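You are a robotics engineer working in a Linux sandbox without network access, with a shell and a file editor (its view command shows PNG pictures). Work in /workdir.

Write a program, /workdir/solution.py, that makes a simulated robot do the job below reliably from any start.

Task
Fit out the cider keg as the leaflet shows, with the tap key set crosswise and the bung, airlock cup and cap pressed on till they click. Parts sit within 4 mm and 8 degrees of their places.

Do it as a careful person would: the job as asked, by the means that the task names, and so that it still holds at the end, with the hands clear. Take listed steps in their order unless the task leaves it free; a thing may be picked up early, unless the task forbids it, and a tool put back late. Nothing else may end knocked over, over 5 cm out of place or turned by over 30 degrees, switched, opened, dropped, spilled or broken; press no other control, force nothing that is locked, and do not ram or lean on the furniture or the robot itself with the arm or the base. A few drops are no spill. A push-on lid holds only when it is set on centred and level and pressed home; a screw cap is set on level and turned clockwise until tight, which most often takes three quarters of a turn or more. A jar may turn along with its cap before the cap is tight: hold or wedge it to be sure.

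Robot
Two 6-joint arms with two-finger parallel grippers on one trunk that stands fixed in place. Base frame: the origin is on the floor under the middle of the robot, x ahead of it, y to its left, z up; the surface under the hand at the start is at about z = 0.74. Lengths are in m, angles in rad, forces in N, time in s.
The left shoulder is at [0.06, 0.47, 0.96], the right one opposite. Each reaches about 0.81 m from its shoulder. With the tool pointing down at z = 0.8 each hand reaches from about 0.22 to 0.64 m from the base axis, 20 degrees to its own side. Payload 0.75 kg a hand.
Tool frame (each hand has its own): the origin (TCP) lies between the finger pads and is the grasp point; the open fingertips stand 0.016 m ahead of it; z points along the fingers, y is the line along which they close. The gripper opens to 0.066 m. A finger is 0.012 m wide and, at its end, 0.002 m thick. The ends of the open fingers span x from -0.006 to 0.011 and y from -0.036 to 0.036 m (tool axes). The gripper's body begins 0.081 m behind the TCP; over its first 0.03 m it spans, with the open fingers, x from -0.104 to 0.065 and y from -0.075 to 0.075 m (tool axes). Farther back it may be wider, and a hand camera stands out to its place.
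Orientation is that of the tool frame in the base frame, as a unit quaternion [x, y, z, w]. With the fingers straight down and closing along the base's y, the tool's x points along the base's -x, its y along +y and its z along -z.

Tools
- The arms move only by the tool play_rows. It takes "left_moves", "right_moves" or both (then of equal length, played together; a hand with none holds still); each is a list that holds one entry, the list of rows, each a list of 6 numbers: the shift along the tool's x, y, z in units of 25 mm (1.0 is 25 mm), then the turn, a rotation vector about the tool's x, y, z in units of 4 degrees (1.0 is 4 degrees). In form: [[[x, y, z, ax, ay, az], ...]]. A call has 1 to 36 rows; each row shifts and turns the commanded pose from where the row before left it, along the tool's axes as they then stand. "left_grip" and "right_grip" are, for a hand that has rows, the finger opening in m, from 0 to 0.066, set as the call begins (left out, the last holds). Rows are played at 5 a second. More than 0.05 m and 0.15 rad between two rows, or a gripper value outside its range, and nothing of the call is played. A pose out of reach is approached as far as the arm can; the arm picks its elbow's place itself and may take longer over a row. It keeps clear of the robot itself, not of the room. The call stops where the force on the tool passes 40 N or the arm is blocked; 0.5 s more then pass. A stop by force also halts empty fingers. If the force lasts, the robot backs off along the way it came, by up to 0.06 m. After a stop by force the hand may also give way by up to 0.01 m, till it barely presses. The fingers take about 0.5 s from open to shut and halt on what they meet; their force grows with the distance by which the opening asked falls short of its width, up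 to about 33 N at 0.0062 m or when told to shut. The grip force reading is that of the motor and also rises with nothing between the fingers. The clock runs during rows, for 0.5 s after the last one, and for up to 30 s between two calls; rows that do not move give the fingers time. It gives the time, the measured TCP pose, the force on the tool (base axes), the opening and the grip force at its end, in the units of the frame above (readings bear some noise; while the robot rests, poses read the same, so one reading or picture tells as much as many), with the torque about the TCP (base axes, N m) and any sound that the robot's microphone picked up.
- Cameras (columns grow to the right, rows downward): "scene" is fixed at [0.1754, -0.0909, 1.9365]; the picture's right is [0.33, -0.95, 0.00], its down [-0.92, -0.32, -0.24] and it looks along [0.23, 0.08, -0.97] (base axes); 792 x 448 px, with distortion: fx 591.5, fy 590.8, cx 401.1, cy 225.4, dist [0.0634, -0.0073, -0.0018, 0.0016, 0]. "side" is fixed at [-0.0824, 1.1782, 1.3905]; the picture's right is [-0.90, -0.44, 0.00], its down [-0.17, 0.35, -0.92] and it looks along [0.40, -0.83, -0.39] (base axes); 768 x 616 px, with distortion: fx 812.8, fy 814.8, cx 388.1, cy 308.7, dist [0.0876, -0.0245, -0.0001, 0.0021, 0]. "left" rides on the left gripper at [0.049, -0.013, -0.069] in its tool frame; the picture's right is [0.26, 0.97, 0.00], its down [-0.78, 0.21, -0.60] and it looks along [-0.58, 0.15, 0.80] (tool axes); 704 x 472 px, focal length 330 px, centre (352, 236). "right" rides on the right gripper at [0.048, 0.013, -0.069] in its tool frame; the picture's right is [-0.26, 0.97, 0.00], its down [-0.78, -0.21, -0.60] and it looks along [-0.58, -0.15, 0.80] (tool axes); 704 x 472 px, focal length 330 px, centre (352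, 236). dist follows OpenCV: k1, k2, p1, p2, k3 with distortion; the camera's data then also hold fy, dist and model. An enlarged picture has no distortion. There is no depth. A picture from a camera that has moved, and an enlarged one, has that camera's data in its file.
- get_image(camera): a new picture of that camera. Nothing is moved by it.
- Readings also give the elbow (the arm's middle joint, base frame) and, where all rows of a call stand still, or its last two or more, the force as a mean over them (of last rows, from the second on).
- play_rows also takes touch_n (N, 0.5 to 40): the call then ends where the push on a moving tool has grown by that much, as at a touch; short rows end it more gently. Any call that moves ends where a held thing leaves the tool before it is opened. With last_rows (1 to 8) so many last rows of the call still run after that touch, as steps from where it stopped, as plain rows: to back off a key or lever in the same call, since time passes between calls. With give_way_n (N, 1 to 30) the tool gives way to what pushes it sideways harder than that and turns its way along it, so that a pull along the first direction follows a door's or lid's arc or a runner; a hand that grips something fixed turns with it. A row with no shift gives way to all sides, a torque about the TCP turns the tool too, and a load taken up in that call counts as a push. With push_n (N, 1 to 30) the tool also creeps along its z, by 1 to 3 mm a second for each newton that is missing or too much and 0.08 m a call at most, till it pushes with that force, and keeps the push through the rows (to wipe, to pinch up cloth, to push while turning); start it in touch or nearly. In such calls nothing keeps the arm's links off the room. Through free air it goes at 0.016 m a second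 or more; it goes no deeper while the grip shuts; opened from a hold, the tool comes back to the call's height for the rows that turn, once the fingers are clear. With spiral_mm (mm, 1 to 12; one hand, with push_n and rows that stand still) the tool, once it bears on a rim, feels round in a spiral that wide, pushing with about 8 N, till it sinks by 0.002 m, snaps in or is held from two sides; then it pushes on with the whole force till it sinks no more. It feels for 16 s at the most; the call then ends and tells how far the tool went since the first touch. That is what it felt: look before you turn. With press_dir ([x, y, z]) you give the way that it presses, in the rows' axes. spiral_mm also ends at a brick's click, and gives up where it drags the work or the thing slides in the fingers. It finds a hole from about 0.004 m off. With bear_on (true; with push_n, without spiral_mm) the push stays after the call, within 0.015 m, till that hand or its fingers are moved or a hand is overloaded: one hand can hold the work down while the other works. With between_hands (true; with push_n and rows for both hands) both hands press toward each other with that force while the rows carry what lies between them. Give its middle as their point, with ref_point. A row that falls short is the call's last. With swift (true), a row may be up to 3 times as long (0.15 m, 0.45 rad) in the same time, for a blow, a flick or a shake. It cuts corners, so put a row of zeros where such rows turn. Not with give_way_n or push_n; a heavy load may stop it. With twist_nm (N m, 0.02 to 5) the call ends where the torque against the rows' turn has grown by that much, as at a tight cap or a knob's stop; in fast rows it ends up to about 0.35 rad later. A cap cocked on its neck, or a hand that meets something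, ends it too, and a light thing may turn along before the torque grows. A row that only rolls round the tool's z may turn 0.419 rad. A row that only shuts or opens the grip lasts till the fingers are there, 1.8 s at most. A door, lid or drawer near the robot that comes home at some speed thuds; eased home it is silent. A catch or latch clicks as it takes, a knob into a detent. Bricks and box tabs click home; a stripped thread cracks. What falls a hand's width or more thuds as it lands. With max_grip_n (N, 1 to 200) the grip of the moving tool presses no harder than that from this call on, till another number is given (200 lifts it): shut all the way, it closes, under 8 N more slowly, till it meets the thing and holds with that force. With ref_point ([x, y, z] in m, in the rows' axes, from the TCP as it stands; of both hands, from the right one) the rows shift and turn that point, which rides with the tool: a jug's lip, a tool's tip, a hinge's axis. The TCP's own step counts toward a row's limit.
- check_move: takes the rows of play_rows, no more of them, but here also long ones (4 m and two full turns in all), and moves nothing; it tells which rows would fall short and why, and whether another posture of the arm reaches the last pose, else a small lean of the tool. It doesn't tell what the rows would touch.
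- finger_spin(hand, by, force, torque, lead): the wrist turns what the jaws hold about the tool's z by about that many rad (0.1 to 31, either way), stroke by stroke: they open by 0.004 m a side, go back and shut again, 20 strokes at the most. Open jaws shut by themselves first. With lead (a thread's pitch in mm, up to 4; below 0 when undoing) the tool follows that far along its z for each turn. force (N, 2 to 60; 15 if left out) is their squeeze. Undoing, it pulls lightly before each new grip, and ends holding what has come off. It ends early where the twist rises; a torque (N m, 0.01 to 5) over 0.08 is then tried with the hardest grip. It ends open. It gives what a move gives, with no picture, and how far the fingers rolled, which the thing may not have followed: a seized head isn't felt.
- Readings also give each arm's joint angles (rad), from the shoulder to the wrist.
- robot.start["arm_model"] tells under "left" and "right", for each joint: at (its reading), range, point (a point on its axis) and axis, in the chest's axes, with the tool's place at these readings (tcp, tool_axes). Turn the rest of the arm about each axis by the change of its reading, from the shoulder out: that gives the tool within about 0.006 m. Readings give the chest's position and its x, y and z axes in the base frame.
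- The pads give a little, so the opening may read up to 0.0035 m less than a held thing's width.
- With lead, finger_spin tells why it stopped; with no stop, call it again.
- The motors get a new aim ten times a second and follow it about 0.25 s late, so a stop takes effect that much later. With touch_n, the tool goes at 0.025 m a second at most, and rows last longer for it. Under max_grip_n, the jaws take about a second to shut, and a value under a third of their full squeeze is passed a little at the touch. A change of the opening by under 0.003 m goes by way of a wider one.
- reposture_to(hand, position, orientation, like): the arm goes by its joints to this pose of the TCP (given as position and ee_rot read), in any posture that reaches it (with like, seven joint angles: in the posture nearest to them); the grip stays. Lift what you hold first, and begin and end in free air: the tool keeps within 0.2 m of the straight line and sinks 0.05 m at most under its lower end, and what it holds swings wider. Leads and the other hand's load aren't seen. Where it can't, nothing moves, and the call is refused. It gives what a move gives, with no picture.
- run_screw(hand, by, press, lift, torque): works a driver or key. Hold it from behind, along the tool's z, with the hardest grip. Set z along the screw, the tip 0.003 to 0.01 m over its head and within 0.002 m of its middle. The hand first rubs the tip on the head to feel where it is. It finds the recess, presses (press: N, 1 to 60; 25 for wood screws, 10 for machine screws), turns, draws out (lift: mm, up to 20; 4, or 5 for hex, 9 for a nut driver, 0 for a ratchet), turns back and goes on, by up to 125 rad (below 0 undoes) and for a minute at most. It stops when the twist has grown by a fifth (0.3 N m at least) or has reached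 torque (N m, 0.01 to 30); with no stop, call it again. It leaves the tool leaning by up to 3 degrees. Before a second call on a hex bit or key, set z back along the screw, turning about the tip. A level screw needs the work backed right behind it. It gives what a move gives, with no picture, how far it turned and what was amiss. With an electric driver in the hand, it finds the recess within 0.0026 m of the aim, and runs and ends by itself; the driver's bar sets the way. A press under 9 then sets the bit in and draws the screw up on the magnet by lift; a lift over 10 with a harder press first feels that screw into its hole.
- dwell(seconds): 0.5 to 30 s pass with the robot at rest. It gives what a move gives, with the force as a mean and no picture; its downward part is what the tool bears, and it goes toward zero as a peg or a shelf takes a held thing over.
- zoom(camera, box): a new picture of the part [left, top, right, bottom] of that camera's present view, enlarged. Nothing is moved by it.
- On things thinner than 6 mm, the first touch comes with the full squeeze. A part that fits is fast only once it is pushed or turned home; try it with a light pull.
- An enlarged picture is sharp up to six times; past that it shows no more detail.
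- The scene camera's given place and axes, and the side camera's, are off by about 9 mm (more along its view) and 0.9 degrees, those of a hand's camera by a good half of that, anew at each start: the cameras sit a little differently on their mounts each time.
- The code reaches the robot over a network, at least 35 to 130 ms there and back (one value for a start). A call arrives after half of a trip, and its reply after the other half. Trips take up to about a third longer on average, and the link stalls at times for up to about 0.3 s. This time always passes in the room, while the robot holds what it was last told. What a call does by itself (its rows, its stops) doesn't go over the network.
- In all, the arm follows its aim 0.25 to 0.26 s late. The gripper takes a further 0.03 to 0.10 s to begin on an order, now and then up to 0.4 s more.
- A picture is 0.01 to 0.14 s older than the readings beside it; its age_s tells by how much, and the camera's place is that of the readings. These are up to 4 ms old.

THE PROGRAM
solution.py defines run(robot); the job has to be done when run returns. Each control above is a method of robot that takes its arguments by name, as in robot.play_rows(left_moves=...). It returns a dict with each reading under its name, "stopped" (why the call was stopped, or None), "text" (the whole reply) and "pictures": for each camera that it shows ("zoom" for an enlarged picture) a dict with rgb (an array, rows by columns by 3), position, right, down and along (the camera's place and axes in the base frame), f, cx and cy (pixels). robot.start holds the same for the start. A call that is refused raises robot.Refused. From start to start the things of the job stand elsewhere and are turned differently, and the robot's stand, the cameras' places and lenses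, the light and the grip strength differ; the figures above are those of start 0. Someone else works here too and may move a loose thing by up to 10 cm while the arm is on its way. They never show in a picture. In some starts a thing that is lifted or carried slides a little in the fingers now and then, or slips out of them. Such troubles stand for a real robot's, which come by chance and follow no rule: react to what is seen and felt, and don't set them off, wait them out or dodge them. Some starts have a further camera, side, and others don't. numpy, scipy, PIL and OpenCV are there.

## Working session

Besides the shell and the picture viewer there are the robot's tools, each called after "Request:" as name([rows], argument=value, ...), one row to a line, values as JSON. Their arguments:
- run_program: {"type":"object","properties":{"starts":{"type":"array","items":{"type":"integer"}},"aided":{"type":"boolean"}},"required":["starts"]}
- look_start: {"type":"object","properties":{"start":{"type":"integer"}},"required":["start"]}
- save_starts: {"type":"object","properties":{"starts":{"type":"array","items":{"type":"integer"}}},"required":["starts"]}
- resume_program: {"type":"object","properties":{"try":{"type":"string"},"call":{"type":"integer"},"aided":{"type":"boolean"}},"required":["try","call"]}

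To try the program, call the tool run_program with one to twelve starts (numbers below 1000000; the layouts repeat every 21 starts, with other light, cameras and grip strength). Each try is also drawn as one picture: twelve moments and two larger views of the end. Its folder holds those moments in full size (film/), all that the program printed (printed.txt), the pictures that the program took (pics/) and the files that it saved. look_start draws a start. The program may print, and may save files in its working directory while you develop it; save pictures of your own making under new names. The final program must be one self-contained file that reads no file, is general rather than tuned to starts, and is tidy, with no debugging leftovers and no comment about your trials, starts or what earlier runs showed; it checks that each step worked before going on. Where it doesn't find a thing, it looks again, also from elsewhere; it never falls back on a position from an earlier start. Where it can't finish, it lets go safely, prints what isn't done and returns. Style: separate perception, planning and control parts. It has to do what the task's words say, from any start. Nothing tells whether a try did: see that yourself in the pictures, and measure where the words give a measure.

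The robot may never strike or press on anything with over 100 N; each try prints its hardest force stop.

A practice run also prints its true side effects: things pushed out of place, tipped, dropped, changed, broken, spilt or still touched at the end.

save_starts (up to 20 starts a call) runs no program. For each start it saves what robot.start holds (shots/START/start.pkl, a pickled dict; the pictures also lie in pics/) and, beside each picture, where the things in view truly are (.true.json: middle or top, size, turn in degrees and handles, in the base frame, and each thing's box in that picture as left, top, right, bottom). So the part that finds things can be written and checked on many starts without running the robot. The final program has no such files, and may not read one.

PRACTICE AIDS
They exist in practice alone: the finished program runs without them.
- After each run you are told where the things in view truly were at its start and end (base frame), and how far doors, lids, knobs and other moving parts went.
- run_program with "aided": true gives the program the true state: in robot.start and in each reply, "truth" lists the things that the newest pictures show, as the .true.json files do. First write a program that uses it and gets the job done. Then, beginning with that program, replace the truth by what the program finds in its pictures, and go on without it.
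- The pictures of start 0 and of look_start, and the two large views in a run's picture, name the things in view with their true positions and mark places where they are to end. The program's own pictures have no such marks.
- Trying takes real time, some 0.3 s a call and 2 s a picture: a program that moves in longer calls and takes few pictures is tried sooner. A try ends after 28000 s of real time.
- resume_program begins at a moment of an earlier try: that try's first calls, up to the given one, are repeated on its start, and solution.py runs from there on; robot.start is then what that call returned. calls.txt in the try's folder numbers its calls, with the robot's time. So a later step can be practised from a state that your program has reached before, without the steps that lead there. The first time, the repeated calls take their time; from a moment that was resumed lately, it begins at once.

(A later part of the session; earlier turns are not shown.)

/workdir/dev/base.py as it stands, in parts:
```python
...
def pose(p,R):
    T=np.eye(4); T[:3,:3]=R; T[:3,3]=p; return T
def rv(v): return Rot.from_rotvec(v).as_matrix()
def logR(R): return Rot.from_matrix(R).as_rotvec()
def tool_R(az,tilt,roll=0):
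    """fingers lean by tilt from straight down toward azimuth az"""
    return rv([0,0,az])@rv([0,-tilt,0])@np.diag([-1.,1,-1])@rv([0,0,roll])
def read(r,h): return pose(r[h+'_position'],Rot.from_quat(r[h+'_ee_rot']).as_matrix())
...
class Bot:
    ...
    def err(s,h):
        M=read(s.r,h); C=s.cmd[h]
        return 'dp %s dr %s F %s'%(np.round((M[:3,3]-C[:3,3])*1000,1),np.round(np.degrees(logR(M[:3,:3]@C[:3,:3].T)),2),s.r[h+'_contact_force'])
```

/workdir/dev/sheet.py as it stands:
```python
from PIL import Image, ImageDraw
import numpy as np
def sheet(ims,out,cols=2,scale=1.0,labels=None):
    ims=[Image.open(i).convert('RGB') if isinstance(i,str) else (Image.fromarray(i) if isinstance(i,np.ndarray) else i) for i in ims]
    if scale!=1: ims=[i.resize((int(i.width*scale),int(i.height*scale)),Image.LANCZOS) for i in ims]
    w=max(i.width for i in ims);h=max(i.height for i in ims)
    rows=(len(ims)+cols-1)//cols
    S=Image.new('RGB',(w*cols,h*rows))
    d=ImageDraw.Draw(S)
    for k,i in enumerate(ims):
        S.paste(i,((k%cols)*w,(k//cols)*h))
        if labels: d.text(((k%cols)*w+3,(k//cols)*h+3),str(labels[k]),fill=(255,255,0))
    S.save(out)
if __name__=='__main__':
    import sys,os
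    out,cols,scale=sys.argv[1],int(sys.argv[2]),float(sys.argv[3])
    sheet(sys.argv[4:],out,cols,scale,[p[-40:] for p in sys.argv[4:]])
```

```bash
cd /workdir; cat runs/004*/printed.txt | cut -c1-300 | head -90; ls runs/004*/pics | wc -l; head -12 runs/004*/calls.txt
```

```text
still dp [-0.1  0.1  0.2] dr [0. 0. 0.] F [-3.5, 2.5, -4.4] 0.6500570774078369 []
still dp [-0.1  0.   0.3] dr [0. 0. 0.] F [-2.5, 3.8, -4.2] 0.5905449390411377 []
time: 2.4
left_position: [0.3071, 0.2844, 1.1203]
left_ee_rot: [0.001, 1.0, 0.004, -0.004]
left_contact_force: [-2.5, 3.8, -4.2]
left_mean force: [-2.97, 2.55, -3.98]
left_moment: [-0.16, -0.11, -0.04]
left_finger_gap: 0.0659
left_grasp_force: 0.1
left_joint angles: [0.644, -0.143, 0.0, 1.531, 0.0, 1.765, 0.642]
left_elbow: [0.0729, 0.4602, 1.265]
right_position: [0.3483, -0.0635, 1.0342]
right_ee_rot: [-0.002, 1.0, -0.004, -0.005]
right_contact_force: [-2.2, -2.9, -1.9]
right_mean force: [-2.49, -3.0, -1.98]
right_moment: [0.02, -0.1, -0.02]
right_finger_gap: 0.0659
right_grasp_force: 0.0
right_joint angles: [0.953, 0.538, 0.0, 0.876, 0.003, 1.742, 0.949]
right_elbow: [0.1789, -0.3029, 1.187]
left joints allow a turn about the tool's z of: [3.665, -2.269]
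chest position: [-0.0, 0.0003, 0.9599]
chest axes: [[1.0, 0.0, 0.0], [0.0, 1.0, 0.0], [0.0, 0.0, 1.0]]
['stopped', 'text', 'time', 'left_position', 'left_ee_rot', 'left_contact_force', 'left_mean force', 'left_moment', 'left_finger_gap', 'left_grasp_force', 'left_joint angles', 'left_elbow', 'right_position', 'right_ee_rot', 'right_contact_force', 'right_mean force', 'right_moment', 'right_finger_gap
move dp [ 0.1 -0.8  7.4] dr [-0.41 -0.5   0.28] F [0.4, -1.4, 3.4] 1.0407352447509766 4.2
time: 4.2
left_position: [0.4001, 0.2492, 1.0274]
left_ee_rot: [0.242, 0.958, -0.039, 0.15]
left_contact_force: [0.4, -1.4, 3.4]
left_moment: [0.14, 0.14, -0.02]
left_finger_gap: 0.0659
left_grasp_force: 0.0
left_joint angles: [0.59, -0.038, 0.0, 1.758, -0.03, 1.114, 0.103]
left_elbow: [0.1, 0.443, 1.2621]
right_position: [0.3483, -0.0635, 1.0342]
right_ee_rot: [-0.001, 1.0, -0.004, -0.005]
right_contact_force: [0.8, 1.5, 0.7]
right_moment: [-0.07, -0.03, -0.05]
right_finger_gap: 0.0659
right_grasp_force: 0.0
right_joint angles: [0.953, 0.538, 0.0, 0.876, 0.003, 1.742, 0.949]
right_elbow: [0.1789, -0.3029, 1.187]
left joints allow a turn about the tool's z of: [3.142, -2.967]
chest position: [-0.0, 0.0003, 0.9599]
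chest axes: [[1.0, 0.0, 0.0], [0.0, 1.0, 0.0], [0.0, 0.0, 1.0]]
still dp [ 0.5 -1.1  6.5] dr [-0.44 -0.61  0.28] F [-0.1, -0.3, 3.5] 0.6662561893463135 5.4
still dp [ 0.5 -1.   6.1] dr [-0.44 -0.61  0.28] F [-0.3, -0.9, 3.4] 1.362201452255249 6.6
still dp [ 0.5 -0.8  5.9] dr [-0.41 -0.5   0.28] F [0.1, -0.9, 3.7] 0.8942193984985352 7.8
dwell dp [ 0.3 -0.7  5.1] dr [-0.27 -0.42  0.29] F [-0.1, -0.3, 2.4]
ax 0 1 [0.4005 0.2494 1.0245] dp [-0.5 -0.6  4.5] dr [-0.23 -0.32  0.17] F [-3.4, 1.7, 0.8] [ 0.588 -0.035  0.     1.763 -0.03   1.108  0.101]
ax 0 1 [0.401  0.25   1.0233] dp [-1.   0.   3.3] dr [-0.2  -0.21  0.17] F [-3.2, 1.1, 1.1] [ 0.585 -0.031  0.     1.763 -0.028  1.107  0.098]
ax 0 1 [0.4011 0.25   1.0232] dp [-1.9  0.   3.2] dr [-0.2  -0.21  0.17] F [-3.0, 1.4, 1.3] [ 0.585 -0.031  0.     1.763 -0.028  1.107  0.098]
ax 0 1 [0.4014 0.2501 1.022 ] dp [-2.6  0.1  2. ] dr [-0.17 -0.1   0.17] F [-4.9, 2.7, -0.1] [ 0.585 -0.028  0.     1.763 -0.028  1.107  0.096]
ax 0 1 [0.4026 0.2502 1.0199] dp [-2.4  0.2 -0.1] dr [0.13 0.19 0.21] F [-6.3, 4.4, -2.2] [ 0.583 -0.023  0.     1.761 -0.028  1.107  0.094]
ax 0 1 [0.4032 0.251  1.0197] dp [-2.8  1.  -0.3] dr [0.11 0.08 0.22] F [-6.4, 3.0, -2.3] [ 0.579 -0.021  0.     1.761 -0.026  1.107  0.091]
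ax 0 -1 [0.4034 0.2509 1.0198] dp [-1.6  0.9 -0.2] dr [0.11 0.08 0.22] F [-4.2, 2.2, -0.3] [ 0.579 -0.021  0.     1.761 -0.026  1.107  0.091]
ax 0 -1 [0.4034 0.2509 1.0198] dp [-0.6  0.9 -0.2] dr [0.11 0.08 0.22] F [-1.8, 1.1, 0.3] [ 0.579 -0.021  0.     1.761 -0.026  1.107  0.091]
ax 0 -1 [0.4034 0.2508 1.0198] dp [ 0.4  0.8 -0.2] dr [0.11 0.08 0.22] F [-0.7, 1.2, 1.3] [ 0.579 -0.021  0.     1.761 -0.026  1.107  0.091]
ax 0 -1 [0.403  0.2502 1.0201] dp [1.  0.2 0.1] dr [-0.    0.11  0.2 ] F [4.1, -1.5, 2.6] [ 0.581 -0.021  0.     1.761 -0.026  1.105  0.093]
ax 0 -1 [0.402  0.2491 1.0194] dp [ 1.  -0.9 -0.6] dr [-0.09  0.25  0.18] F [4.6, -3.1, 3.9] [ 0.585 -0.021  0.     1.763 -0.026  1.105  0.098]
ax 0 -1 [0.4018 0.2491 1.0192] dp [ 1.8 -0.9 -0.8] dr [0.02 0.22 0.2 ] F [4.2, -2.0, 3.3] [ 0.586 -0.021  0.     1.763 -0.026  1.105  0.098]
ax 0 -1 [0.4013 0.2494 1.0187] dp [ 2.3 -0.6 -1.3] dr [0.05 0.33 0.19] F [5.1, -2.2, 3.6] [ 0.586 -0.021  0.     1.765 -0.026  1.105  0.098]
ax 0 -1 [0.4005 0.2491 1.0178] dp [ 2.5 -0.9 -2.2] dr [0.05 0.33 0.19] F [5.9, -3.4, 3.1] [ 0.588 -0.023  0.     1.768 -0.028  1.105  0.099]
ax 1 1 [0.3999 0.2494 1.0167] dp [ 1.9 -1.6 -3.3] dr [0.22 0.52 0.2 ] F [6.7, -3.9, 2.5] [ 0.588 -0.023  0.     1.772 -0.028  1.105  0.099]
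ax 1 1 [0.3992 0.2499 1.0156] dp [ 1.2 -2.1 -4.4] dr [0.25 0.63 0.2 ] F [6.3, -4.8, 2.5] [ 0.588 -0.023  0.     1.775 -0.028  1.105  0.099]
ax 1 1 [0.3995 0.2507 1.0155] dp [ 1.5 -2.3 -4.5] dr [0.28 0.76 0.22] F [6.1, -5.2, 2.0] [ 0.586 -0.023  0.     1.775 -0.028  1.105  0.098]
ax 1 1 [0.3986 0.2513 1.0141] dp [ 0.6 -2.7 -5.9] dr [0.42 0.84 0.23] F [6.0, -5.6, 2.9] [ 0.585 -0.023  0.     1.778 -0.028  1.103  0.098]
ax 1 1 [0.3992 0.2523 1.0138] dp [ 1.2 -2.7 -6.2] dr [0.42 0.84 0.23] F [7.5, -5.9, 3.2] [ 0.583 -0.023  0.     1.78  -0.028  1.103  0.094]
ax 1 1 [0.3994 0.2534 1.0134] dp [ 1.4 -2.6 -6.6] dr [0.42 0.84 0.23] F [7.5, -6.1, 2.0] [ 0.579 -0.023  0.     1.782 -0.026  1.101  0.091]
ax 1 -1 [0.3992 0.2536 1.0135] dp [ 1.2 -1.4 -6.5] dr [0.42 0.84 0.23] F [7.2, -5.3, 2.2] [ 0.579 -0.024  0.     1.784 -0.026  1.101  0.091]
ax 1 -1 [0.3991 0.2537 1.0135] dp [ 1.1 -0.3 -6.5] dr [0.42 0.84 0.23] F [7.4, -3.4, 0.7] [ 0.579 -0.024  0.     1.784 -0.026  1.101  0.091]
ax 1 -1 [0.3986 0.253  1.0134] dp [ 0.6  0.  -6.6] dr [0.42 0.84 0.23] F [3.0, -1.0, -0.7] [ 0.581 -0.024  0.     1.784 -0.026  1.101  0.093]
ax 1 -1 [0.3985 0.2527 1.0136] dp [ 0.5  0.7 -6.4] dr [0.42 0.84 0.23] F [1.3, 0.1, -1.4] [ 0.583 -0.026  0.     1.784 -0.026  1.101  0.094]
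ax 1 -1 [0.398  0.2516 1.0138] dp [ 0.   0.6 -6.2] dr [0.44 0.95 0.23] F [-1.1, 1.2, -3.8] [ 0.586 -0.026  0.     1.784 -0.026  1.101  0.098]
ax 1 -1 [0.3977 0.2509 1.0141] dp [-0.3  0.9 -5.9] dr [0.31 0.87 0.22] F [0.0, 0.9, -1.3] [ 0.588 -0.026  0.     1.784 -0.028  1.101  0.101]
ax 1 -1 [0.397  0.2501 1.0143] dp [-1.   1.1 -5.7] dr [0.31 0.87 0.22] F [0.3, 1.5, -3.0] [ 0.592 -0.026  0.     1.782 -0.028  1.101  0.105]
ax 1 -1 [0.3971 0.2499 1.0146] dp [-0.9  1.9 -5.4] dr [0.27 0.74 0.19] F [-2.0, 2.7, -3.8] [ 0.592 -0.026  0.     1.782 -0.028  1.101  0.105]
ax 2 1 [0.3967 0.249  1.0151] dp [-1.3  1.  -5.9] dr [0.27 0.74 0.19] F [-2.1, 2.1, -4.0] [ 0.593 -0.026  0.     1.78  -0.03   1.101  0.106]
ax 2 1 [0.3968 0.249  1.0158] dp [-1.2  1.  -6.2] dr [0.27 0.74 0.19] F [-3.1, 3.0, -5.4] [ 0.593 -0.026  0.     1.778 -0.03   1.107  0.106]
ax 2 1 [0.3969 0.249  1.0161] dp [-1.1  1.  -6.9] dr [0.27 0.74 0.19] F [-2.1, 2.0, -4.5] [ 0.593 -0.026  0.     1.777 -0.03   1.107  0.106]
ax 2 1 [0.397  0.2488 1.0171] dp [-1.   0.8 -6.9] dr [0.31 0.87 0.22] F [-1.9, 2.1, -4.6] [ 0.593 -0.026  0.     1.773 -0.03   1.112  0.106]
ax 2 1 [0.3974 0.2486 1.0189] dp [-0.6  0.6 -6.1] dr [0.27 0.74 0.19] F [-2.5, 2.8, -4.4] [ 0.593 -0.026  0.     1.768 -0.03   1.115  0.106]
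ax 2 1 [0.3973 0.2486 1.0193] dp [-0.7  0.6 -6.7] dr [0.27 0.74 0.19] F [-3.4, 2.1, -5.9] [ 0.593 -0.026  0.     1.766 -0.03   1.117  0.106]
ax 2 -1 [0.3971 0.2485 1.0196] dp [-0.9  0.5 -5.4] dr [0.27 0.74 0.19] F [-1.4, 1.5, -2.6] [ 0.593 -0.026  0.     1.766 -0.03   1.117  0.106]
ax 2 -1 [0.3972 0.2485 1.0198] dp [-0.8  0.5 -4.2] dr [0.27 0.74 0.19] F [-0.9, 1.1, -1.6] [ 0.595 -0.026  0.     1.766 -0.03   1.117  0.106]
ax 2 -1 [0.3974 0.2483 1.02  ] dp [-0.6  0.3 -3. ] dr [0.25 0.63 0.2 ] F [1.5, 0.6, -1.2] [ 0.595 -0.026  0.     1.766 -0.03   1.117  0.106]
ax 2 -1 [0.3981 0.2478 1.0202] dp [ 0.1 -0.2 -1.8] dr [0.11 0.55 0.18] F [2.2, -1.2, 2.1] [ 0.595 -0.026  0.     1.766 -0.03   1.114  0.106]
ax 2 -1 [0.3984 0.2475 1.0203] dp [ 0.4 -0.5 -0.7] dr [0.08 0.44 0.19] F [2.1, -0.3, 1.2] [ 0.595 -0.028  0.     1.766 -0.03   1.112  0.106]
ax 2 -1 [0.399  0.2471 1.0199] dp [ 1.  -0.9 -0.1] dr [-0.    0.11  0.2 ] F [5.1, -3.0, 3.5] [ 0.595 -0.028  0.     1.766 -0.03   1.105  0.106]
8
1 1.2 s play_rows
2 2.4 s play_rows
3 4.2 s play_rows
4 5.4 s play_rows
5 6.6 s play_rows
6 7.8 s play_rows
7 10.4 s dwell
8 11.2 s play_rows
9 12.0 s play_rows
10 12.8 s play_rows
11 13.6 s play_rows
12 14.5 s play_rows
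```

```bash
cd /workdir && cat >> dev/base.py <<'EOF'
SIDE={'left':1.,'right':-1.}
L1,L2,L3,BEND=0.30594,0.3,0.1997,np.arctan2(0.06,0.3)
def Ry(a): c,s=np.cos(a),np.sin(a); return np.array([[c,0,s],[0,1,0],[-s,0,c]])
def Rz(a): c,s=np.cos(a),np.sin(a); return np.array([[c,-s,0],[s,c,0],[0,0,1]])
def getq(r,h): q=np.array(r[h+'_joint angles']); return q[[0,1,3,4,5,6]]
def fk(h,q):
    m=-SIDE[h]; S=np.array([0.06,0.47*SIDE[h],0.96])
    R=Rz(m*q[0]); e=S+R@Ry(q[1]+BEND)[:,2]*L1
    R=R@Ry(q[1]+q[2]); w=e+R[:,2]*L2
    R=R@Rz(m*q[3])@Ry(q[4])@Rz(m*q[5])
    return pose(w+R[:,2]*L3,R)
def ik(h,T,flip=False):
    m=-SIDE[h]; S=np.array([0.06,0.47*SIDE[h],0.96])
    w=T[:3,3]-T[:3,2]*L3-S; az=np.arctan2(w[1],w[0]); d=np.linalg.norm(w)
    if d>=L1+L2: return None
    a=np.arctan2(np.hypot(w[0],w[1]),w[2])-np.arccos((L1*L1+d*d-L2*L2)/(2*L1*d))
    el=np.pi-np.arccos((L1*L1+L2*L2-d*d)/(2*L1*L2))
    M=(Rz(az)@Ry(a+el)).T@T[:3,:3]
    s=-1 if flip else 1
    return np.array([m*az,a-BEND,el+BEND,m*np.arctan2(s*M[1,2],s*M[0,2]),s*np.arccos(np.clip(M[2,2],-1,1)),m*np.arctan2(s*M[2,1],-s*M[2,0])])
def proj(p,X):
    R=np.array([p['right'],p['down'],p['along']]); q=(np.atleast_2d(X)-p['position'])@R.T
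    x=q[:,:2]/q[:,2:]
    if 'dist' in p:
        k1,k2,p1,p2,k3=p['dist']; r2=(x**2).sum(1); a,b=x.T; g=1+k1*r2+k2*r2**2+k3*r2**3
        x=np.c_[a*g+2*p1*a*b+p2*(r2+2*a*a),b*g+p1*(r2+2*b*b)+2*p2*a*b]
    return x*[p['f'],p.get('fy',p['f'])]+[p['cx'],p['cy']]
def rows_via(poses):
    out=[]
    for A,B in zip(poses[:-1],poses[1:]):
        out.append([float(x) for x in (*(A[:3,:3].T@(B[:3,3]-A[:3,3])/0.025),*(np.degrees(logR(A[:3,:3].T@B[:3,:3]))/4))])
    return out
def goq(s,h,q1,grip=None,pad=0):
    q0=ik(h,s.cmd[h]); n=1
    while True:
        P=[fk(h,q0+(q1-q0)*i/n) for i in range(n+1)]; rows=np.array(rows_via(P))
        if np.linalg.norm(rows[:,:3],axis=1).max()<1.6 and np.linalg.norm(rows[:,3:],axis=1).max()<1.9: break
        n+=1
    rows=rows.tolist()+[[0]*6]*pad
    for i in range(0,len(rows),36):
        a={h+'_moves':[rows[i:i+36]]}
        if grip is not None: a[h+'_grip']=grip
        s.r=s.robot.play_rows(**a)
        if s.r['stopped']: print('STOP',s.r['stopped'])
    s.cmd[h]=P[-1]
    s.log.append(dict(h=h,q0=q0,qc=q1,q=getq(s.r,h),T=read(s.r,h),F=s.r[h+'_contact_force']))
    return s.r
Bot.goq=goq
EOF
cat > dev/e2.py <<'EOF'
def run(robot):
    b=Bot(robot); out=[]
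    tr={t['name']:t for t in robot.start['truth']}
    for h in SIDE:
        print(h,fk(h,getq(b.r,h))-read(b.r,h)); print(ik(h,read(b.r,h)),getq(b.r,h))
        b.goq(h,ik(h,pose([0.25,0.62*SIDE[h],1.08],tool_R(0.6*SIDE[h],0.))))
        print(b.err(h))
    def snap(name,cam,box=None):
        r=robot.zoom(camera=cam,box=[float(x) for x in box]) if box is not None else robot.get_image(camera=cam)
        p=r['pictures']['zoom' if box is not None else cam]
        out.append(dict(name=name,cam=cam,pic=p,r={k:v for k,v in b.r.items() if k!='pictures'},keys=list(r)))
        return p
    def zoomat(name,cam,X,z=6):
        p=robot.start['pictures'][cam]; u=proj(p,X)[0]; H,W=p['rgb'].shape[:2]
        u=np.clip(u,[W/2/z,H/2/z],[W-W/2/z,H-H/2/z])
        snap(name,cam,[u[0]-W/2/z,u[1]-H/2/z,u[0]+W/2/z,u[1]+H/2/z])
    k=tr['oak keg']; c=np.array(k['centre']); a=np.radians(k['yaw']); d=np.array([np.cos(a),np.sin(a),0])
    for cam in ('scene','side'):
        snap('full',cam)
        for n in ('tap key','dial thermometer','airlock bell','bored bung','airlock cup','airlock cap'):
            zoomat(n,cam,tr[n]['centre'])
        zoomat('keg',cam,c,3.3 if cam=='side' else 3)
        zoomat('tap',cam,c+0.1*d-[0,0,0.03]); zoomat('top',cam,c-0.05*d+[0,0,0.085])
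    # gripper seen from the side
    for roll,g in ((0,0.066),(1.57,0.066),(1.57,0.02)):
        b.goq('left',ik('left',pose([0.3,0.5,1.0],tool_R(0.45,0,roll))),grip=g,pad=2)
        zoomat('grip','side',[0.3,0.5,1.09],2)
        zoomat('grip','scene',[0.3,0.5,1.09],2.5)
        snap('grip','left')
    pickle.dump(dict(out=out,log=b.log,truth=tr),open('data.pkl','wb'))
EOF
cat dev/base.py dev/e2.py > solution.py
```

```text
(no output)
```

Request:
run_program(starts=[0,15], aided=true)

```text
start 0: the program ran to its end; ended at 18 s after 34 calls; force stops 0; side effects: none; picture: runs/005_start0/film.png
truly, at the start (base frame, m): oak keg middle [0.424, 0.105, 0.831], turned -160.0 degrees; tap key middle [0.545, 0.334, 0.811], turned -112.0 degrees; dial thermometer middle [0.291, 0.416, 0.778], turned -178.0 degrees; airlock bell middle [0.446, -0.281, 0.763], turned 42.0 degrees; bored bung middle [0.403, 0.336, 0.755], turned -109.0 degrees; airlock cup middle [0.323, -0.269, 0.779], turned -42.0 degrees; airlock cap middle [0.434, -0.351, 0.753], turned -129.0 degrees; low fitting block middle [0.54, -0.2, 0.754], turned -90.0 degrees; tall fitting block middle [0.557, 0.364, 0.776], turned -112.0 degrees
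truly, at the end (base frame, m): oak keg middle [0.424, 0.105, 0.831], turned -160.0 degrees; tap key middle [0.545, 0.334, 0.811], turned -112.0 degrees; dial thermometer middle [0.291, 0.416, 0.778], turned -178.0 degrees; airlock bell middle [0.446, -0.281, 0.763], turned 42.0 degrees; bored bung middle [0.403, 0.336, 0.755], turned -109.0 degrees; airlock cup middle [0.323, -0.269, 0.779], turned -42.0 degrees; airlock cap middle [0.434, -0.351, 0.753], turned -129.0 degrees; tall fitting block middle [0.557, 0.364, 0.776], turned -112.0 degrees
left [[ 0.     -0.     -0.0003  0.0004]
 [ 0.      0.     -0.0018 -0.0003]
 [ 0.0003 -0.0018 -0.      0.    ]
 [ 0.      0.      0.      0.    ]]
[ 0.645  -0.1441  1.5333 -0.0016  1.7636  0.6427] [ 0.644 -0.143  1.532  0.     1.763  0.642]
dp [ 1.5  0.6 -3.8] dr [-1.44  0.39  0.06] F [5.8, 4.7, 4.9]
right [[ 0.     -0.0005 -0.0008  0.0001]
 [-0.0005 -0.     -0.002   0.0004]
 [ 0.0008 -0.002   0.     -0.0003]
 [ 0.      0.      0.      0.    ]]
[0.9525 0.5344 0.8813 0.0035 1.7383 0.9491] [0.953 0.538 0.876 0.003 1.742 0.949]
dp [ 3.7 -3.1 -5.9] dr [2.13 0.3  0.05] F [5.0, -4.3, 3.9]

start 15: the program ran to its end; ended at 17 s after 34 calls; force stops 0; side effects: none; picture: runs/005_start15/film.png
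truly, at the start (base frame, m): oak keg middle [0.559, -0.077, 0.831], turned -86.0 degrees; tap key middle [0.659, 0.202, 0.811], turned -87.0 degrees; dial thermometer middle [0.537, 0.411, 0.778], turned -67.0 degrees; airlock bell middle [0.477, -0.415, 0.763], turned 63.0 degrees; bored bung middle [0.512, 0.114, 0.755], turned 107.0 degrees; airlock cup middle [0.404, -0.064, 0.779], turned -95.0 degrees; airlock cap middle [0.484, -0.322, 0.753], turned -92.0 degrees; low fitting block middle [0.59, -0.3, 0.754], turned -90.0 degrees
truly, at the end (base frame, m): oak keg middle [0.559, -0.077, 0.831], turned -86.0 degrees; tap key middle [0.659, 0.202, 0.811], turned -87.0 degrees; dial thermometer middle [0.537, 0.411, 0.778], turned -67.0 degrees; airlock bell middle [0.477, -0.415, 0.763], turned 63.0 degrees; bored bung middle [0.512, 0.114, 0.755], turned 107.0 degrees; airlock cup middle [0.404, -0.064, 0.779], turned -95.0 degrees; airlock cap middle [0.484, -0.322, 0.753], turned -92.0 degrees
left [[ 0.      0.0022 -0.0005 -0.0001]
 [ 0.0022 -0.     -0.0009 -0.0008]
 [ 0.0005 -0.0009 -0.      0.    ]
 [ 0.      0.      0.      0.    ]]
[1.0413 0.1531 1.3217 0.0011 1.6767 1.0394] [1.042 0.155 1.319 0.002 1.677 1.038]
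dp [ 1.6 -1.2 -4.4] dr [-1.62  0.58  0.17] F [6.1, 4.8, 4.4]
right [[ 0.      0.     -0.0034  0.0002]
 [ 0.0001 -0.     -0.0003  0.0003]
 [ 0.0034 -0.0003  0.     -0.0004]
 [ 0.      0.      0.      0.    ]]
[ 0.8842  0.166   1.4377 -0.0004  1.5479  0.8822] [0.883 0.169 1.435 0.002 1.55  0.881]
dp [ 0.3 -2.6 -6.5] dr [1.23 0.1  0.19] F [4.6, -3.7, 3.8]
```

```bash
cd /workdir; ls runs; cat runs/005_start0/printed.txt
```

```text
001_start0
004_start0
005_start0
005_start15
left [[ 0.     -0.     -0.0003  0.0004]
 [ 0.      0.     -0.0018 -0.0003]
 [ 0.0003 -0.0018 -0.      0.    ]
 [ 0.      0.      0.      0.    ]]
[ 0.645  -0.1441  1.5333 -0.0016  1.7636  0.6427] [ 0.644 -0.143  1.532  0.     1.763  0.642]
dp [ 1.5  0.6 -3.8] dr [-1.44  0.39  0.06] F [5.8, 4.7, 4.9]
right [[ 0.     -0.0005 -0.0008  0.0001]
 [-0.0005 -0.     -0.002   0.0004]
 [ 0.0008 -0.002   0.     -0.0003]
 [ 0.      0.      0.      0.    ]]
[0.9525 0.5344 0.8813 0.0035 1.7383 0.9491] [0.953 0.538 0.876 0.003 1.742 0.949]
dp [ 3.7 -3.1 -5.9] dr [2.13 0.3  0.05] F [5.0, -4.3, 3.9]
```

```bash
cd /workdir && cat > dev/rect.py <<'EOF'
import sys; sys.path.insert(0,'/workdir/dev')
from base import *
from sheet import sheet
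import cv2
def rect(p,O,U,V,ur,vr,s=10,grid=5):
    """plane O+u*U+v*V, mm ranges, s px/mm; v up"""
    u=np.arange(ur[0],ur[1],1/s); v=np.arange(vr[1],vr[0],-1/s)
    uu,vv=np.meshgrid(u,v); X=np.array(O)+(uu[...,None]*np.array(U)+vv[...,None]*np.array(V))/1000
    m=proj(p,X.reshape(-1,3)).reshape(*uu.shape,2).astype(np.float32)
    im=cv2.remap(p['rgb'],m[...,0]-.5,m[...,1]-.5,cv2.INTER_CUBIC)
    im=(255*(im/255.)**0.75).astype(np.uint8); o=im.copy()
    for a in range(int(np.ceil(ur[0]/grid))*grid,int(ur[1]),grid):
        x=int(round((a-ur[0])*s)); cv2.line(o,(x,0),(x,o.shape[0]),(255,255,255) if a%(2*grid) else (0,0,0),1)
    for a in range(int(np.ceil(vr[0]/grid))*grid,int(vr[1]),grid):
        y=int(round((vr[1]-a)*s)); cv2.line(o,(0,y),(o.shape[1],y),(255,255,255) if a%(2*grid) else (0,0,0),1)
    im=cv2.addWeighted(im,.7,o,.3,0)
    for a in range(int(np.ceil(ur[0]/grid/2))*grid*2,int(ur[1]),grid*2): cv2.putText(im,str(a),(int((a-ur[0])*s)+2,im.shape[0]-4),0,.4,(255,255,0),1)
    for a in range(int(np.ceil(vr[0]/grid/2))*grid*2,int(vr[1]),grid*2): cv2.putText(im,str(a),(2,int((vr[1]-a)*s)-2),0,.4,(255,255,0),1)
    return im
EOF
python3 - <<'EOF'
import sys; sys.path.insert(0,'/workdir/dev')
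from rect import *
D=pickle.load(open('runs/005_start0/data.pkl','rb'))
ims=[o['pic']['rgb'] for o in D['out'] if o['cam']=='side' and o['name'] not in('grip','full')]
print(D['out'][1]['keys'], [ (o['name'],round(o['pic']['f'])) for o in D['out']])
sheet(ims,'/tmp/a.png',3,0.8)
ims=[o['pic']['rgb'] for o in D['out'] if o['name']=='grip']
sheet(ims,'/tmp/b.png',3,0.8)
EOF
```

```text
['stopped', 'text', '6.00 times; it has an f, cx and cy of its own', 'truth', 'pictures'] [('full', 592), ('tap key', 3548), ('dial thermometer', 3548), ('airlock bell', 3548), ('bored bung', 3541), ('airlock cup', 3537), ('airlock cap', 3545), ('keg', 1772), ('tap', 3537), ('top', 3545), ('full', 813), ('tap key', 4888), ('dial thermometer', 4891), ('airlock bell', 4877), ('bored bung', 4885), ('airlock cup', 4888), ('airlock cap', 4877), ('keg', 2685), ('tap', 4888), ('top', 4877), ('grip', 1631), ('grip', 1482), ('grip', 330), ('grip', 1631), ('grip', 1482), ('grip', 330), ('grip', 1631), ('grip', 1482), ('grip', 330)]
```

View /tmp/a.png

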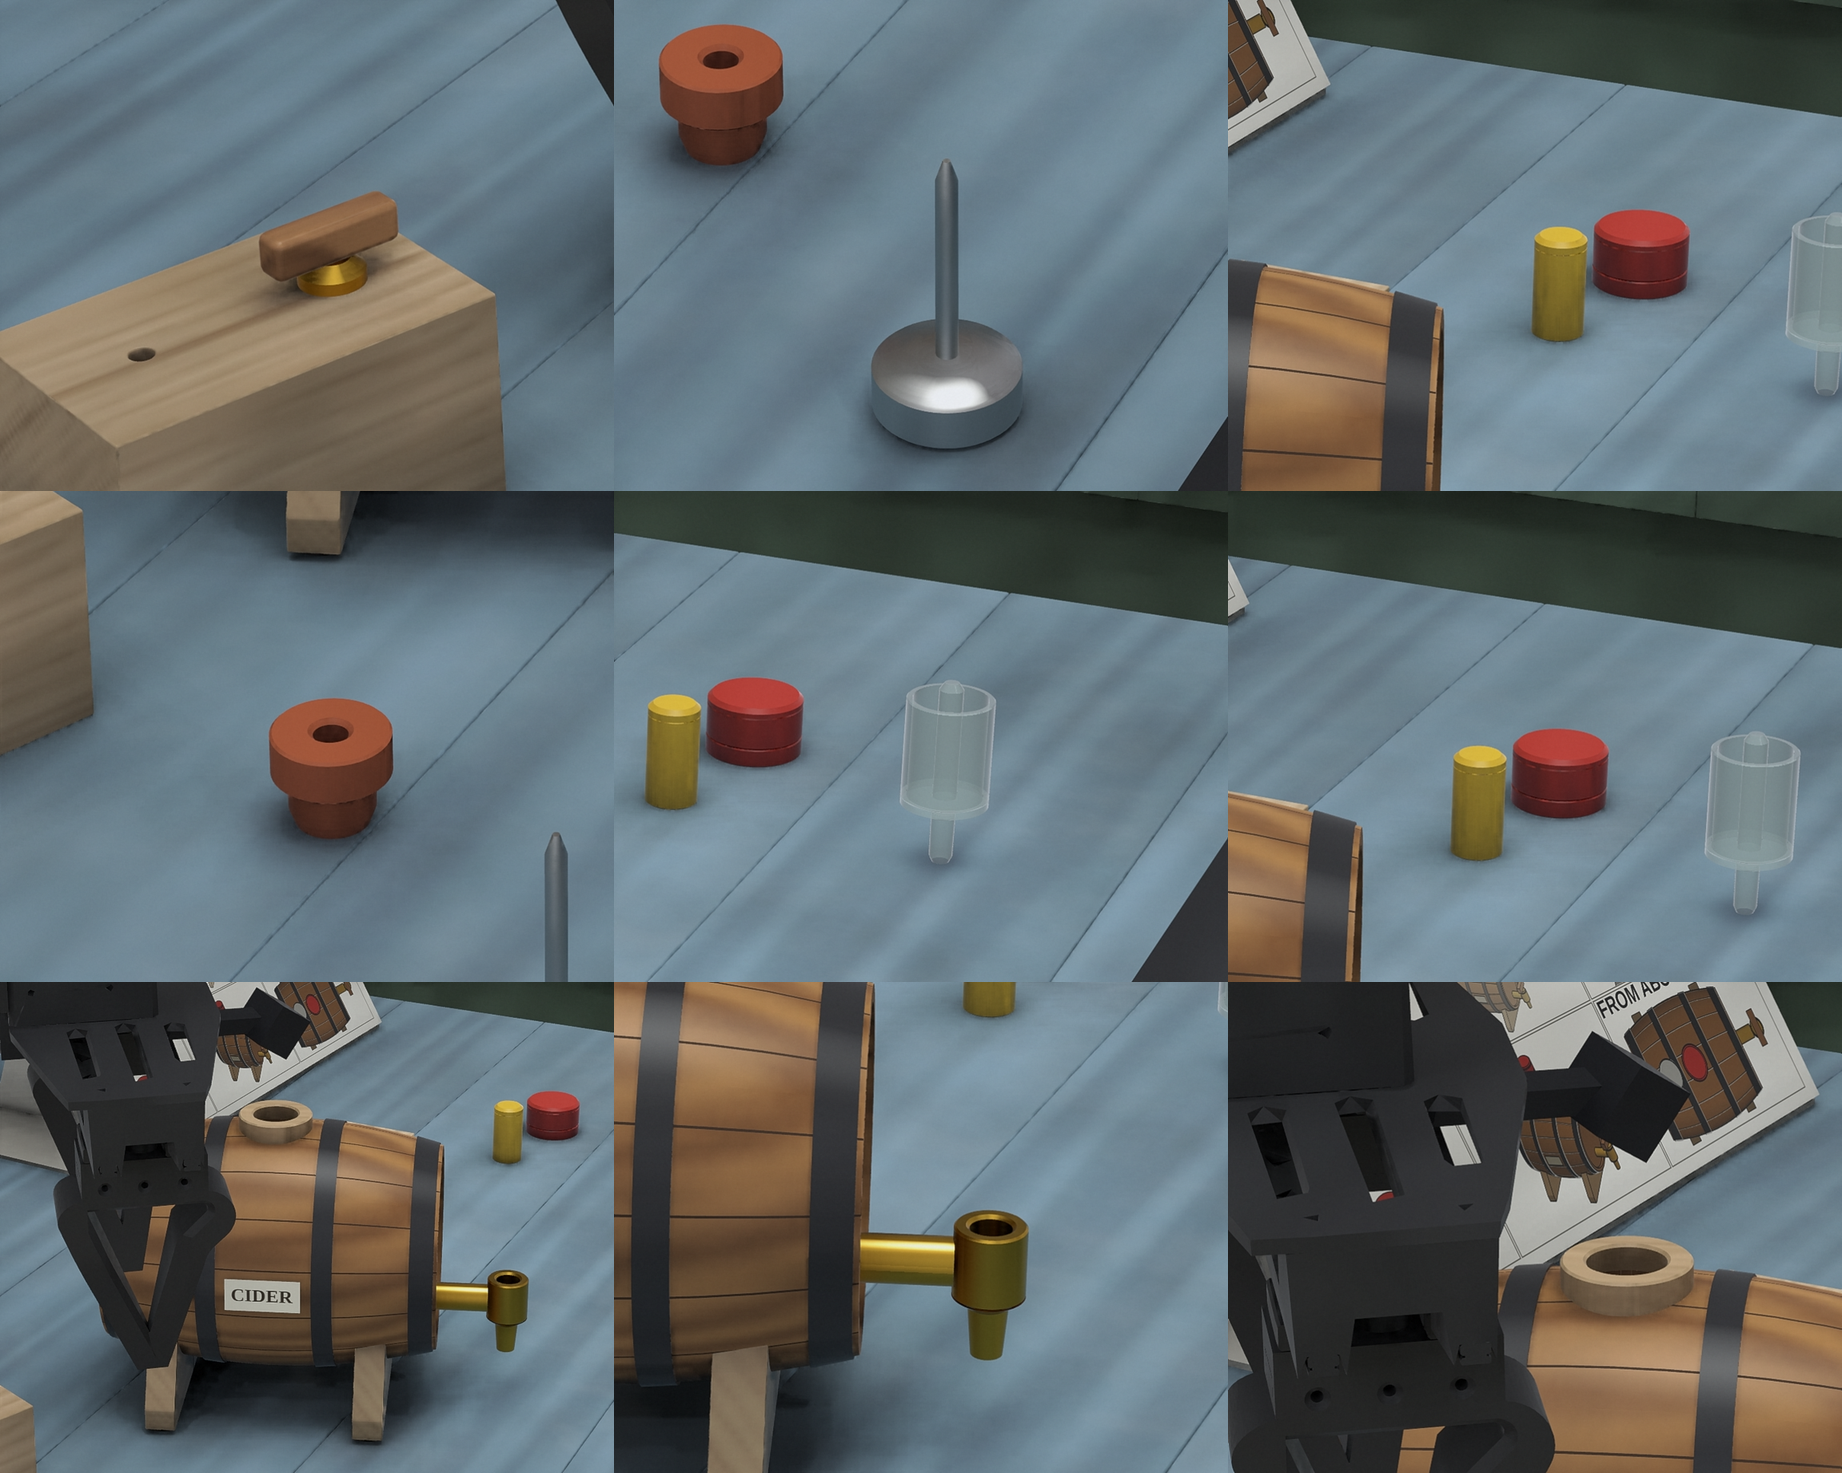

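View /tmp/b.png

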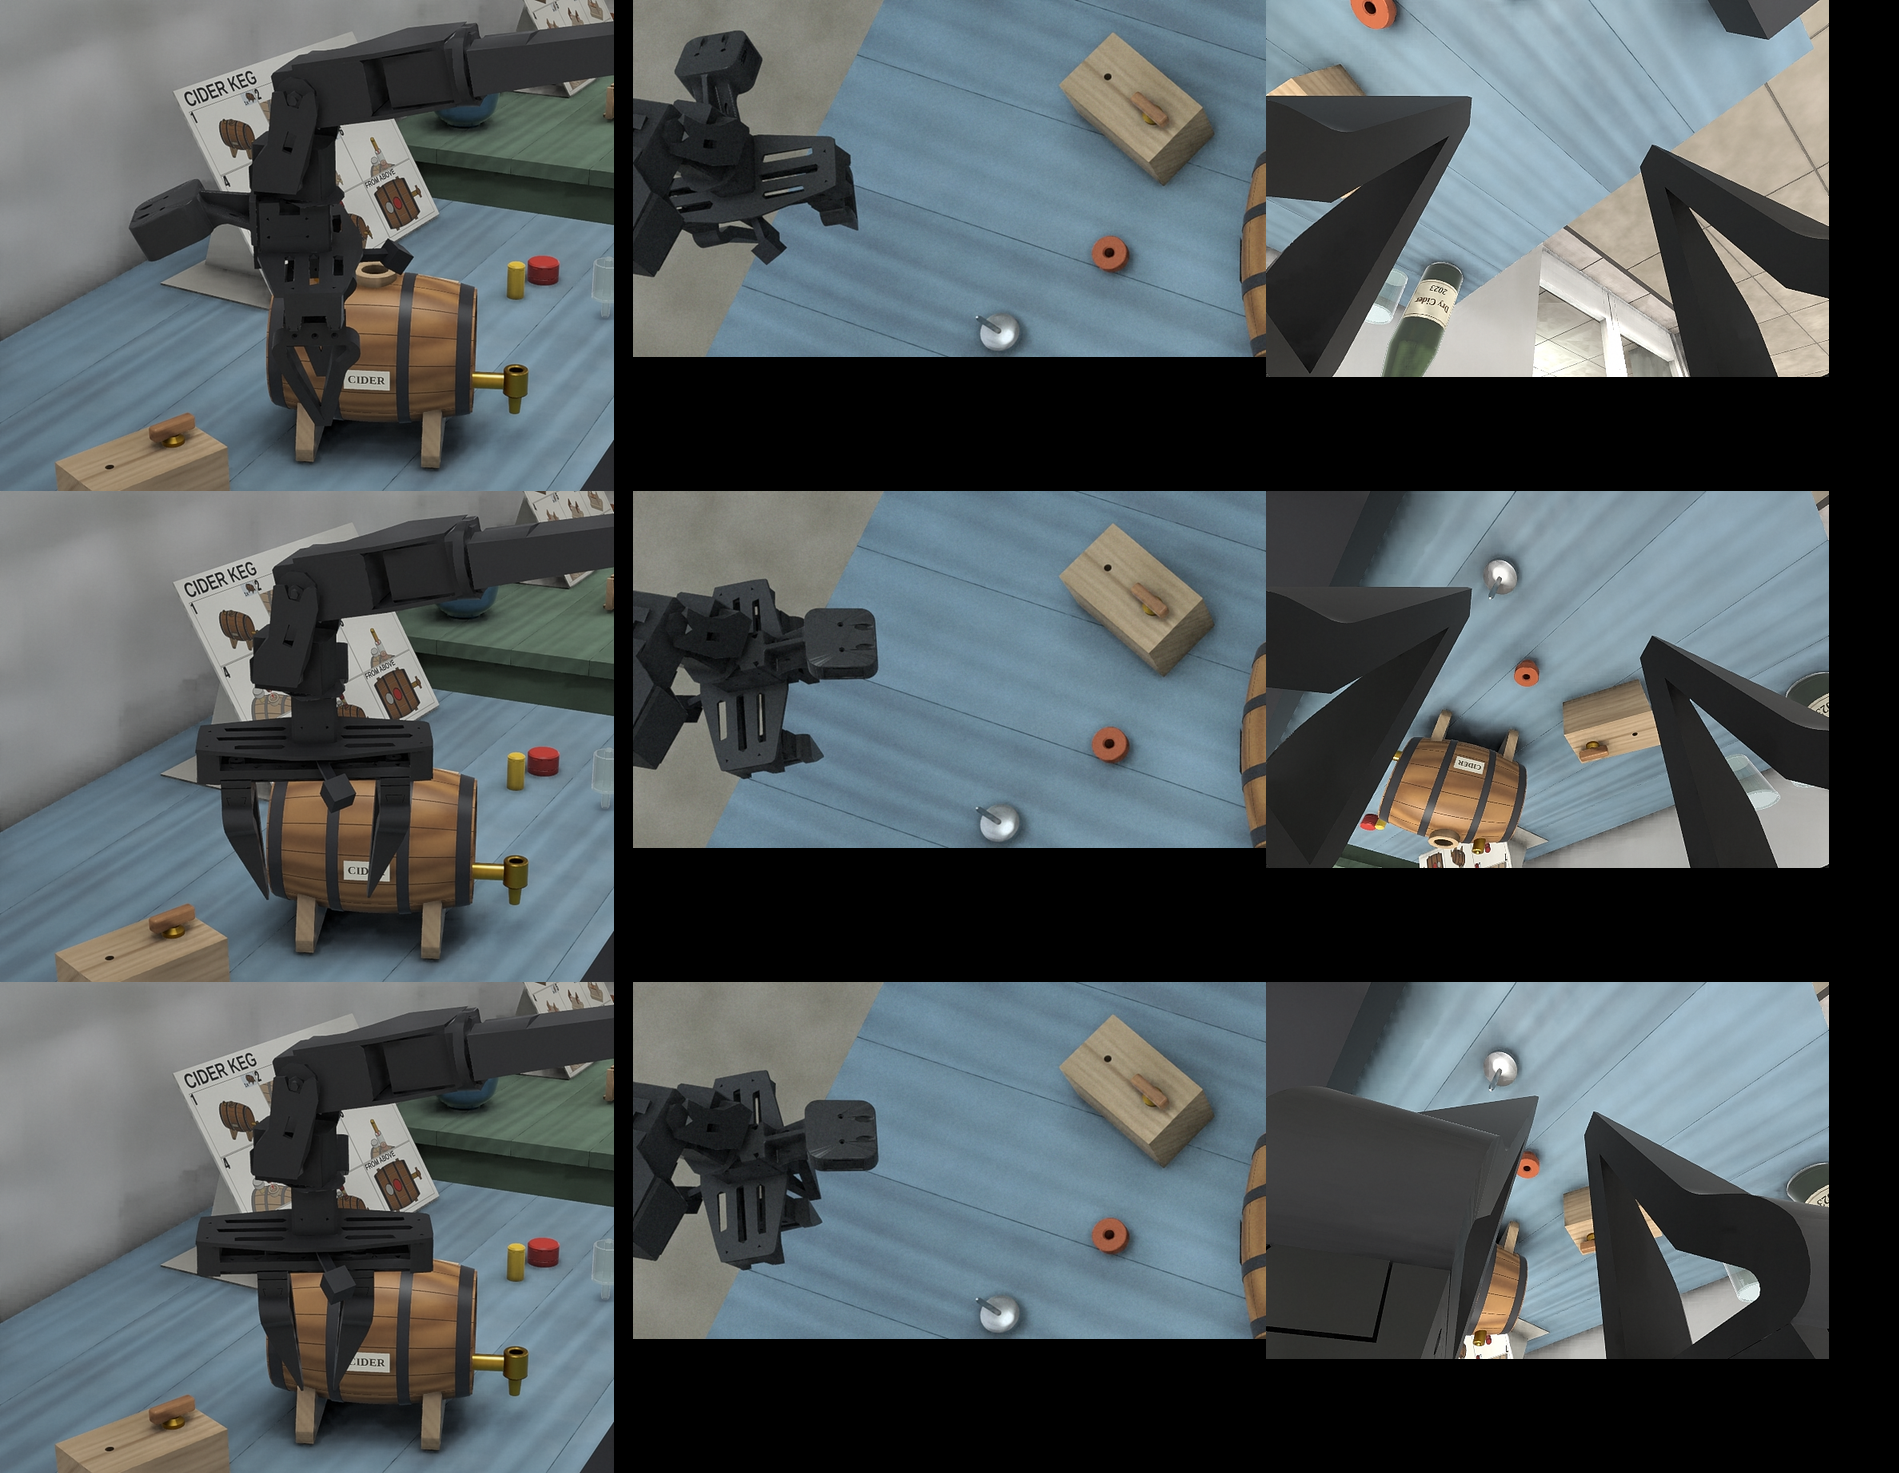

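```bash
cd /workdir && python3 - <<'EOF'
import sys; sys.path.insert(0,'/workdir/dev')
from rect import *
D=pickle.load(open('runs/005_start0/data.pkl','rb')); tr=D['truth']
O={o['name']:o['pic'] for o in D['out'] if o['cam']=='side'}
# rotate camera so that known pixel marks agree with truth (bung top centre)
def fix(p,dR):
    p=dict(p)
    for k in('right','down','along'): p[k]=dR@p[k]
    return p
p=O['bored bung']; R=np.array([p['right'],p['down'],p['along']])
u=np.array([331/0.8,(733-491)/0.8]); ray=R.T@np.array([(u[0]-p['cx'])/p['f'],(u[1]-p['cy'])/p['f'],1]); ray/=np.linalg.norm(ray)
t=np.array([0.403,0.336,0.77])-p['position']; t/=np.linalg.norm(t); dR=rv(np.cross(ray,t)); print(np.degrees(np.cross(ray,t)))
ims=[]
for n,ur,vr in(('bored bung',(-25,25),(-10,85)),('dial thermometer',(-25,25),(-10,85)),('airlock cup',(-25,25),(-10,85)),('airlock bell',(-15,15),(-10,85)),('airlock cap',(-25,25),(-10,85))):
    p=fix(O[n],dR); c=np.array(tr[n]['centre']); c[2]=0.74
    v=c-p['position']; print(n,'elev',np.degrees(np.arctan2(-v[2],np.hypot(v[0],v[1])))); U=np.cross(v,[0,0,1]); U/=np.linalg.norm(U)
    ims.append(rect(p,c,U,[0,0,1],ur,vr,8))
cv2.imwrite('/tmp/a.png',np.hstack(ims)[...,::-1])
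EOF
```

```text
[-0.3993 -0.444   0.2902]
bored bung elev 33.79014698719452
dial thermometer elev 37.467324116760224
airlock cup elev 23.40426982927314
airlock bell elev 22.741328510927183
airlock cap elev 21.95072713973936
```

View /tmp/a.png

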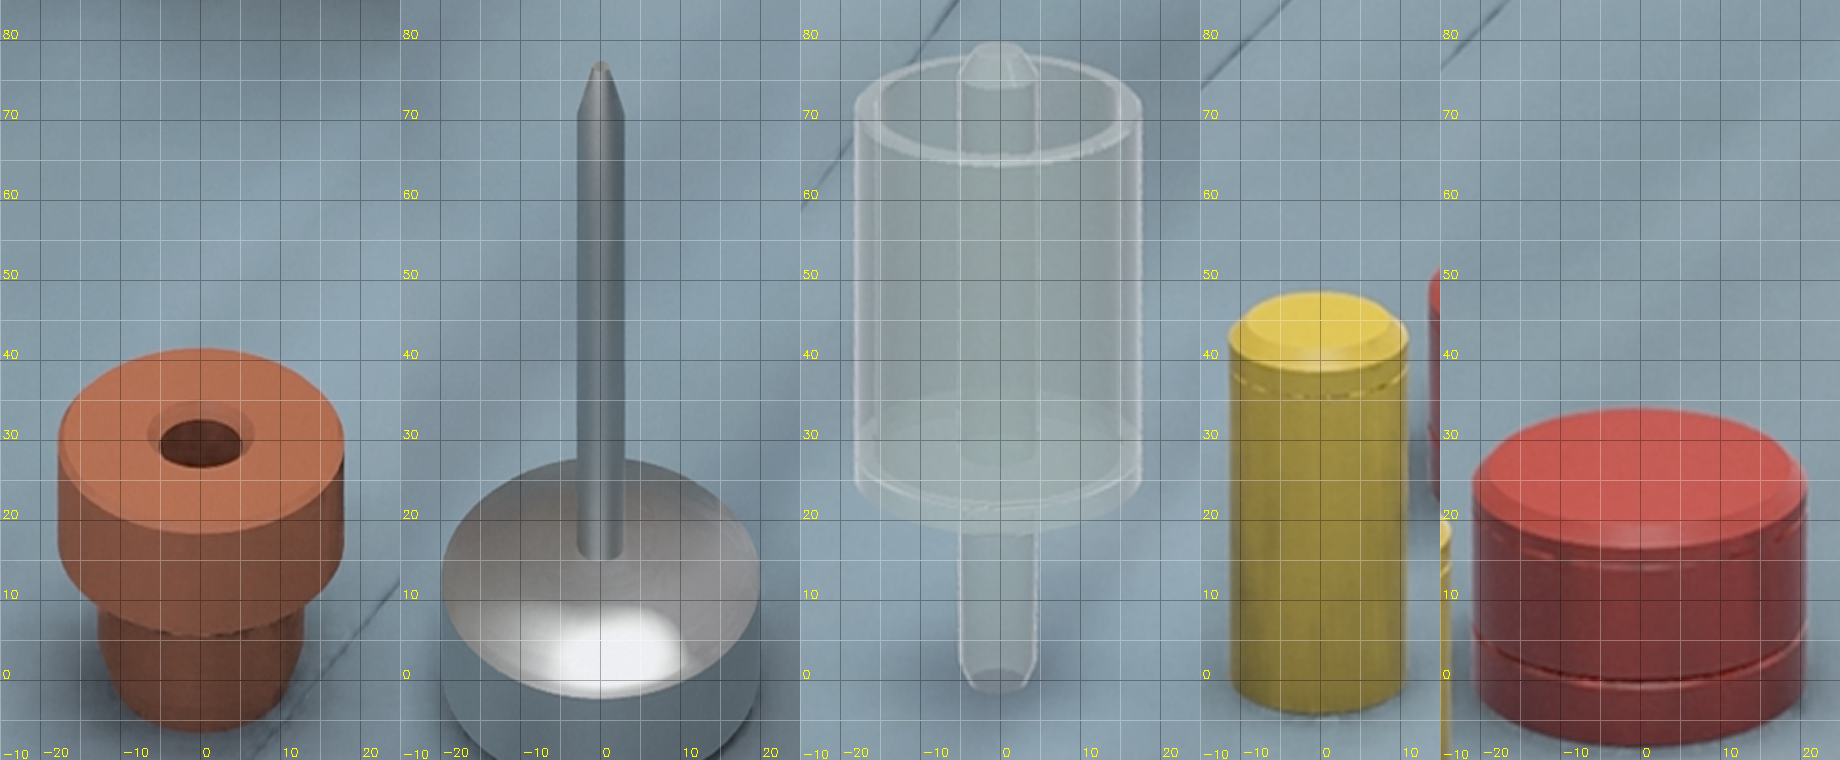

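```bash
cd /workdir && python3 - <<'EOF'
import sys,json; sys.path.insert(0,'/workdir/dev')
from rect import *
D=pickle.load(open('runs/005_start0/data.pkl','rb')); tr=D['truth']
p={k:np.array(v) for k,v in json.load(open('runs/001_start0/pics/008_zoom.json')).items()}; p['rgb']=cv2.imread('runs/001_start0/pics/008_zoom.png')[...,::-1].copy()
dR=rv(np.radians([-0.3993,-0.444,0.2902]))
for k in('right','down','along'): p[k]=dR@p[k]
c=np.array(tr['oak keg']['centre']); c[2]=0.74; a=np.radians(-160); d=np.array([np.cos(a),np.sin(a),0])
v=c-p['position']; print('elev',np.degrees(np.arctan2(-v[2],np.hypot(v[0],v[1]))), v@d, v@np.cross([0,0,1],d))
A=rect(p,c,d,[0,0,1],(-140,140),(-35,200),4)
p={o['name']:o['pic'] for o in D['out'] if o['cam']=='scene'}
B=rect(p['keg'],c+[0,0,0.183],d,np.cross([0,0,1],d),(-140,140),(-100,100),4)
A=np.hstack([A,np.zeros((A.shape[0],0,3),np.uint8)])
cv2.imwrite('/tmp/a.png',np.vstack([A,B])[...,::-1])
EOF
```

```text
elev 75.18293094654044 -0.3006093316048753 -0.09905957678119814
```

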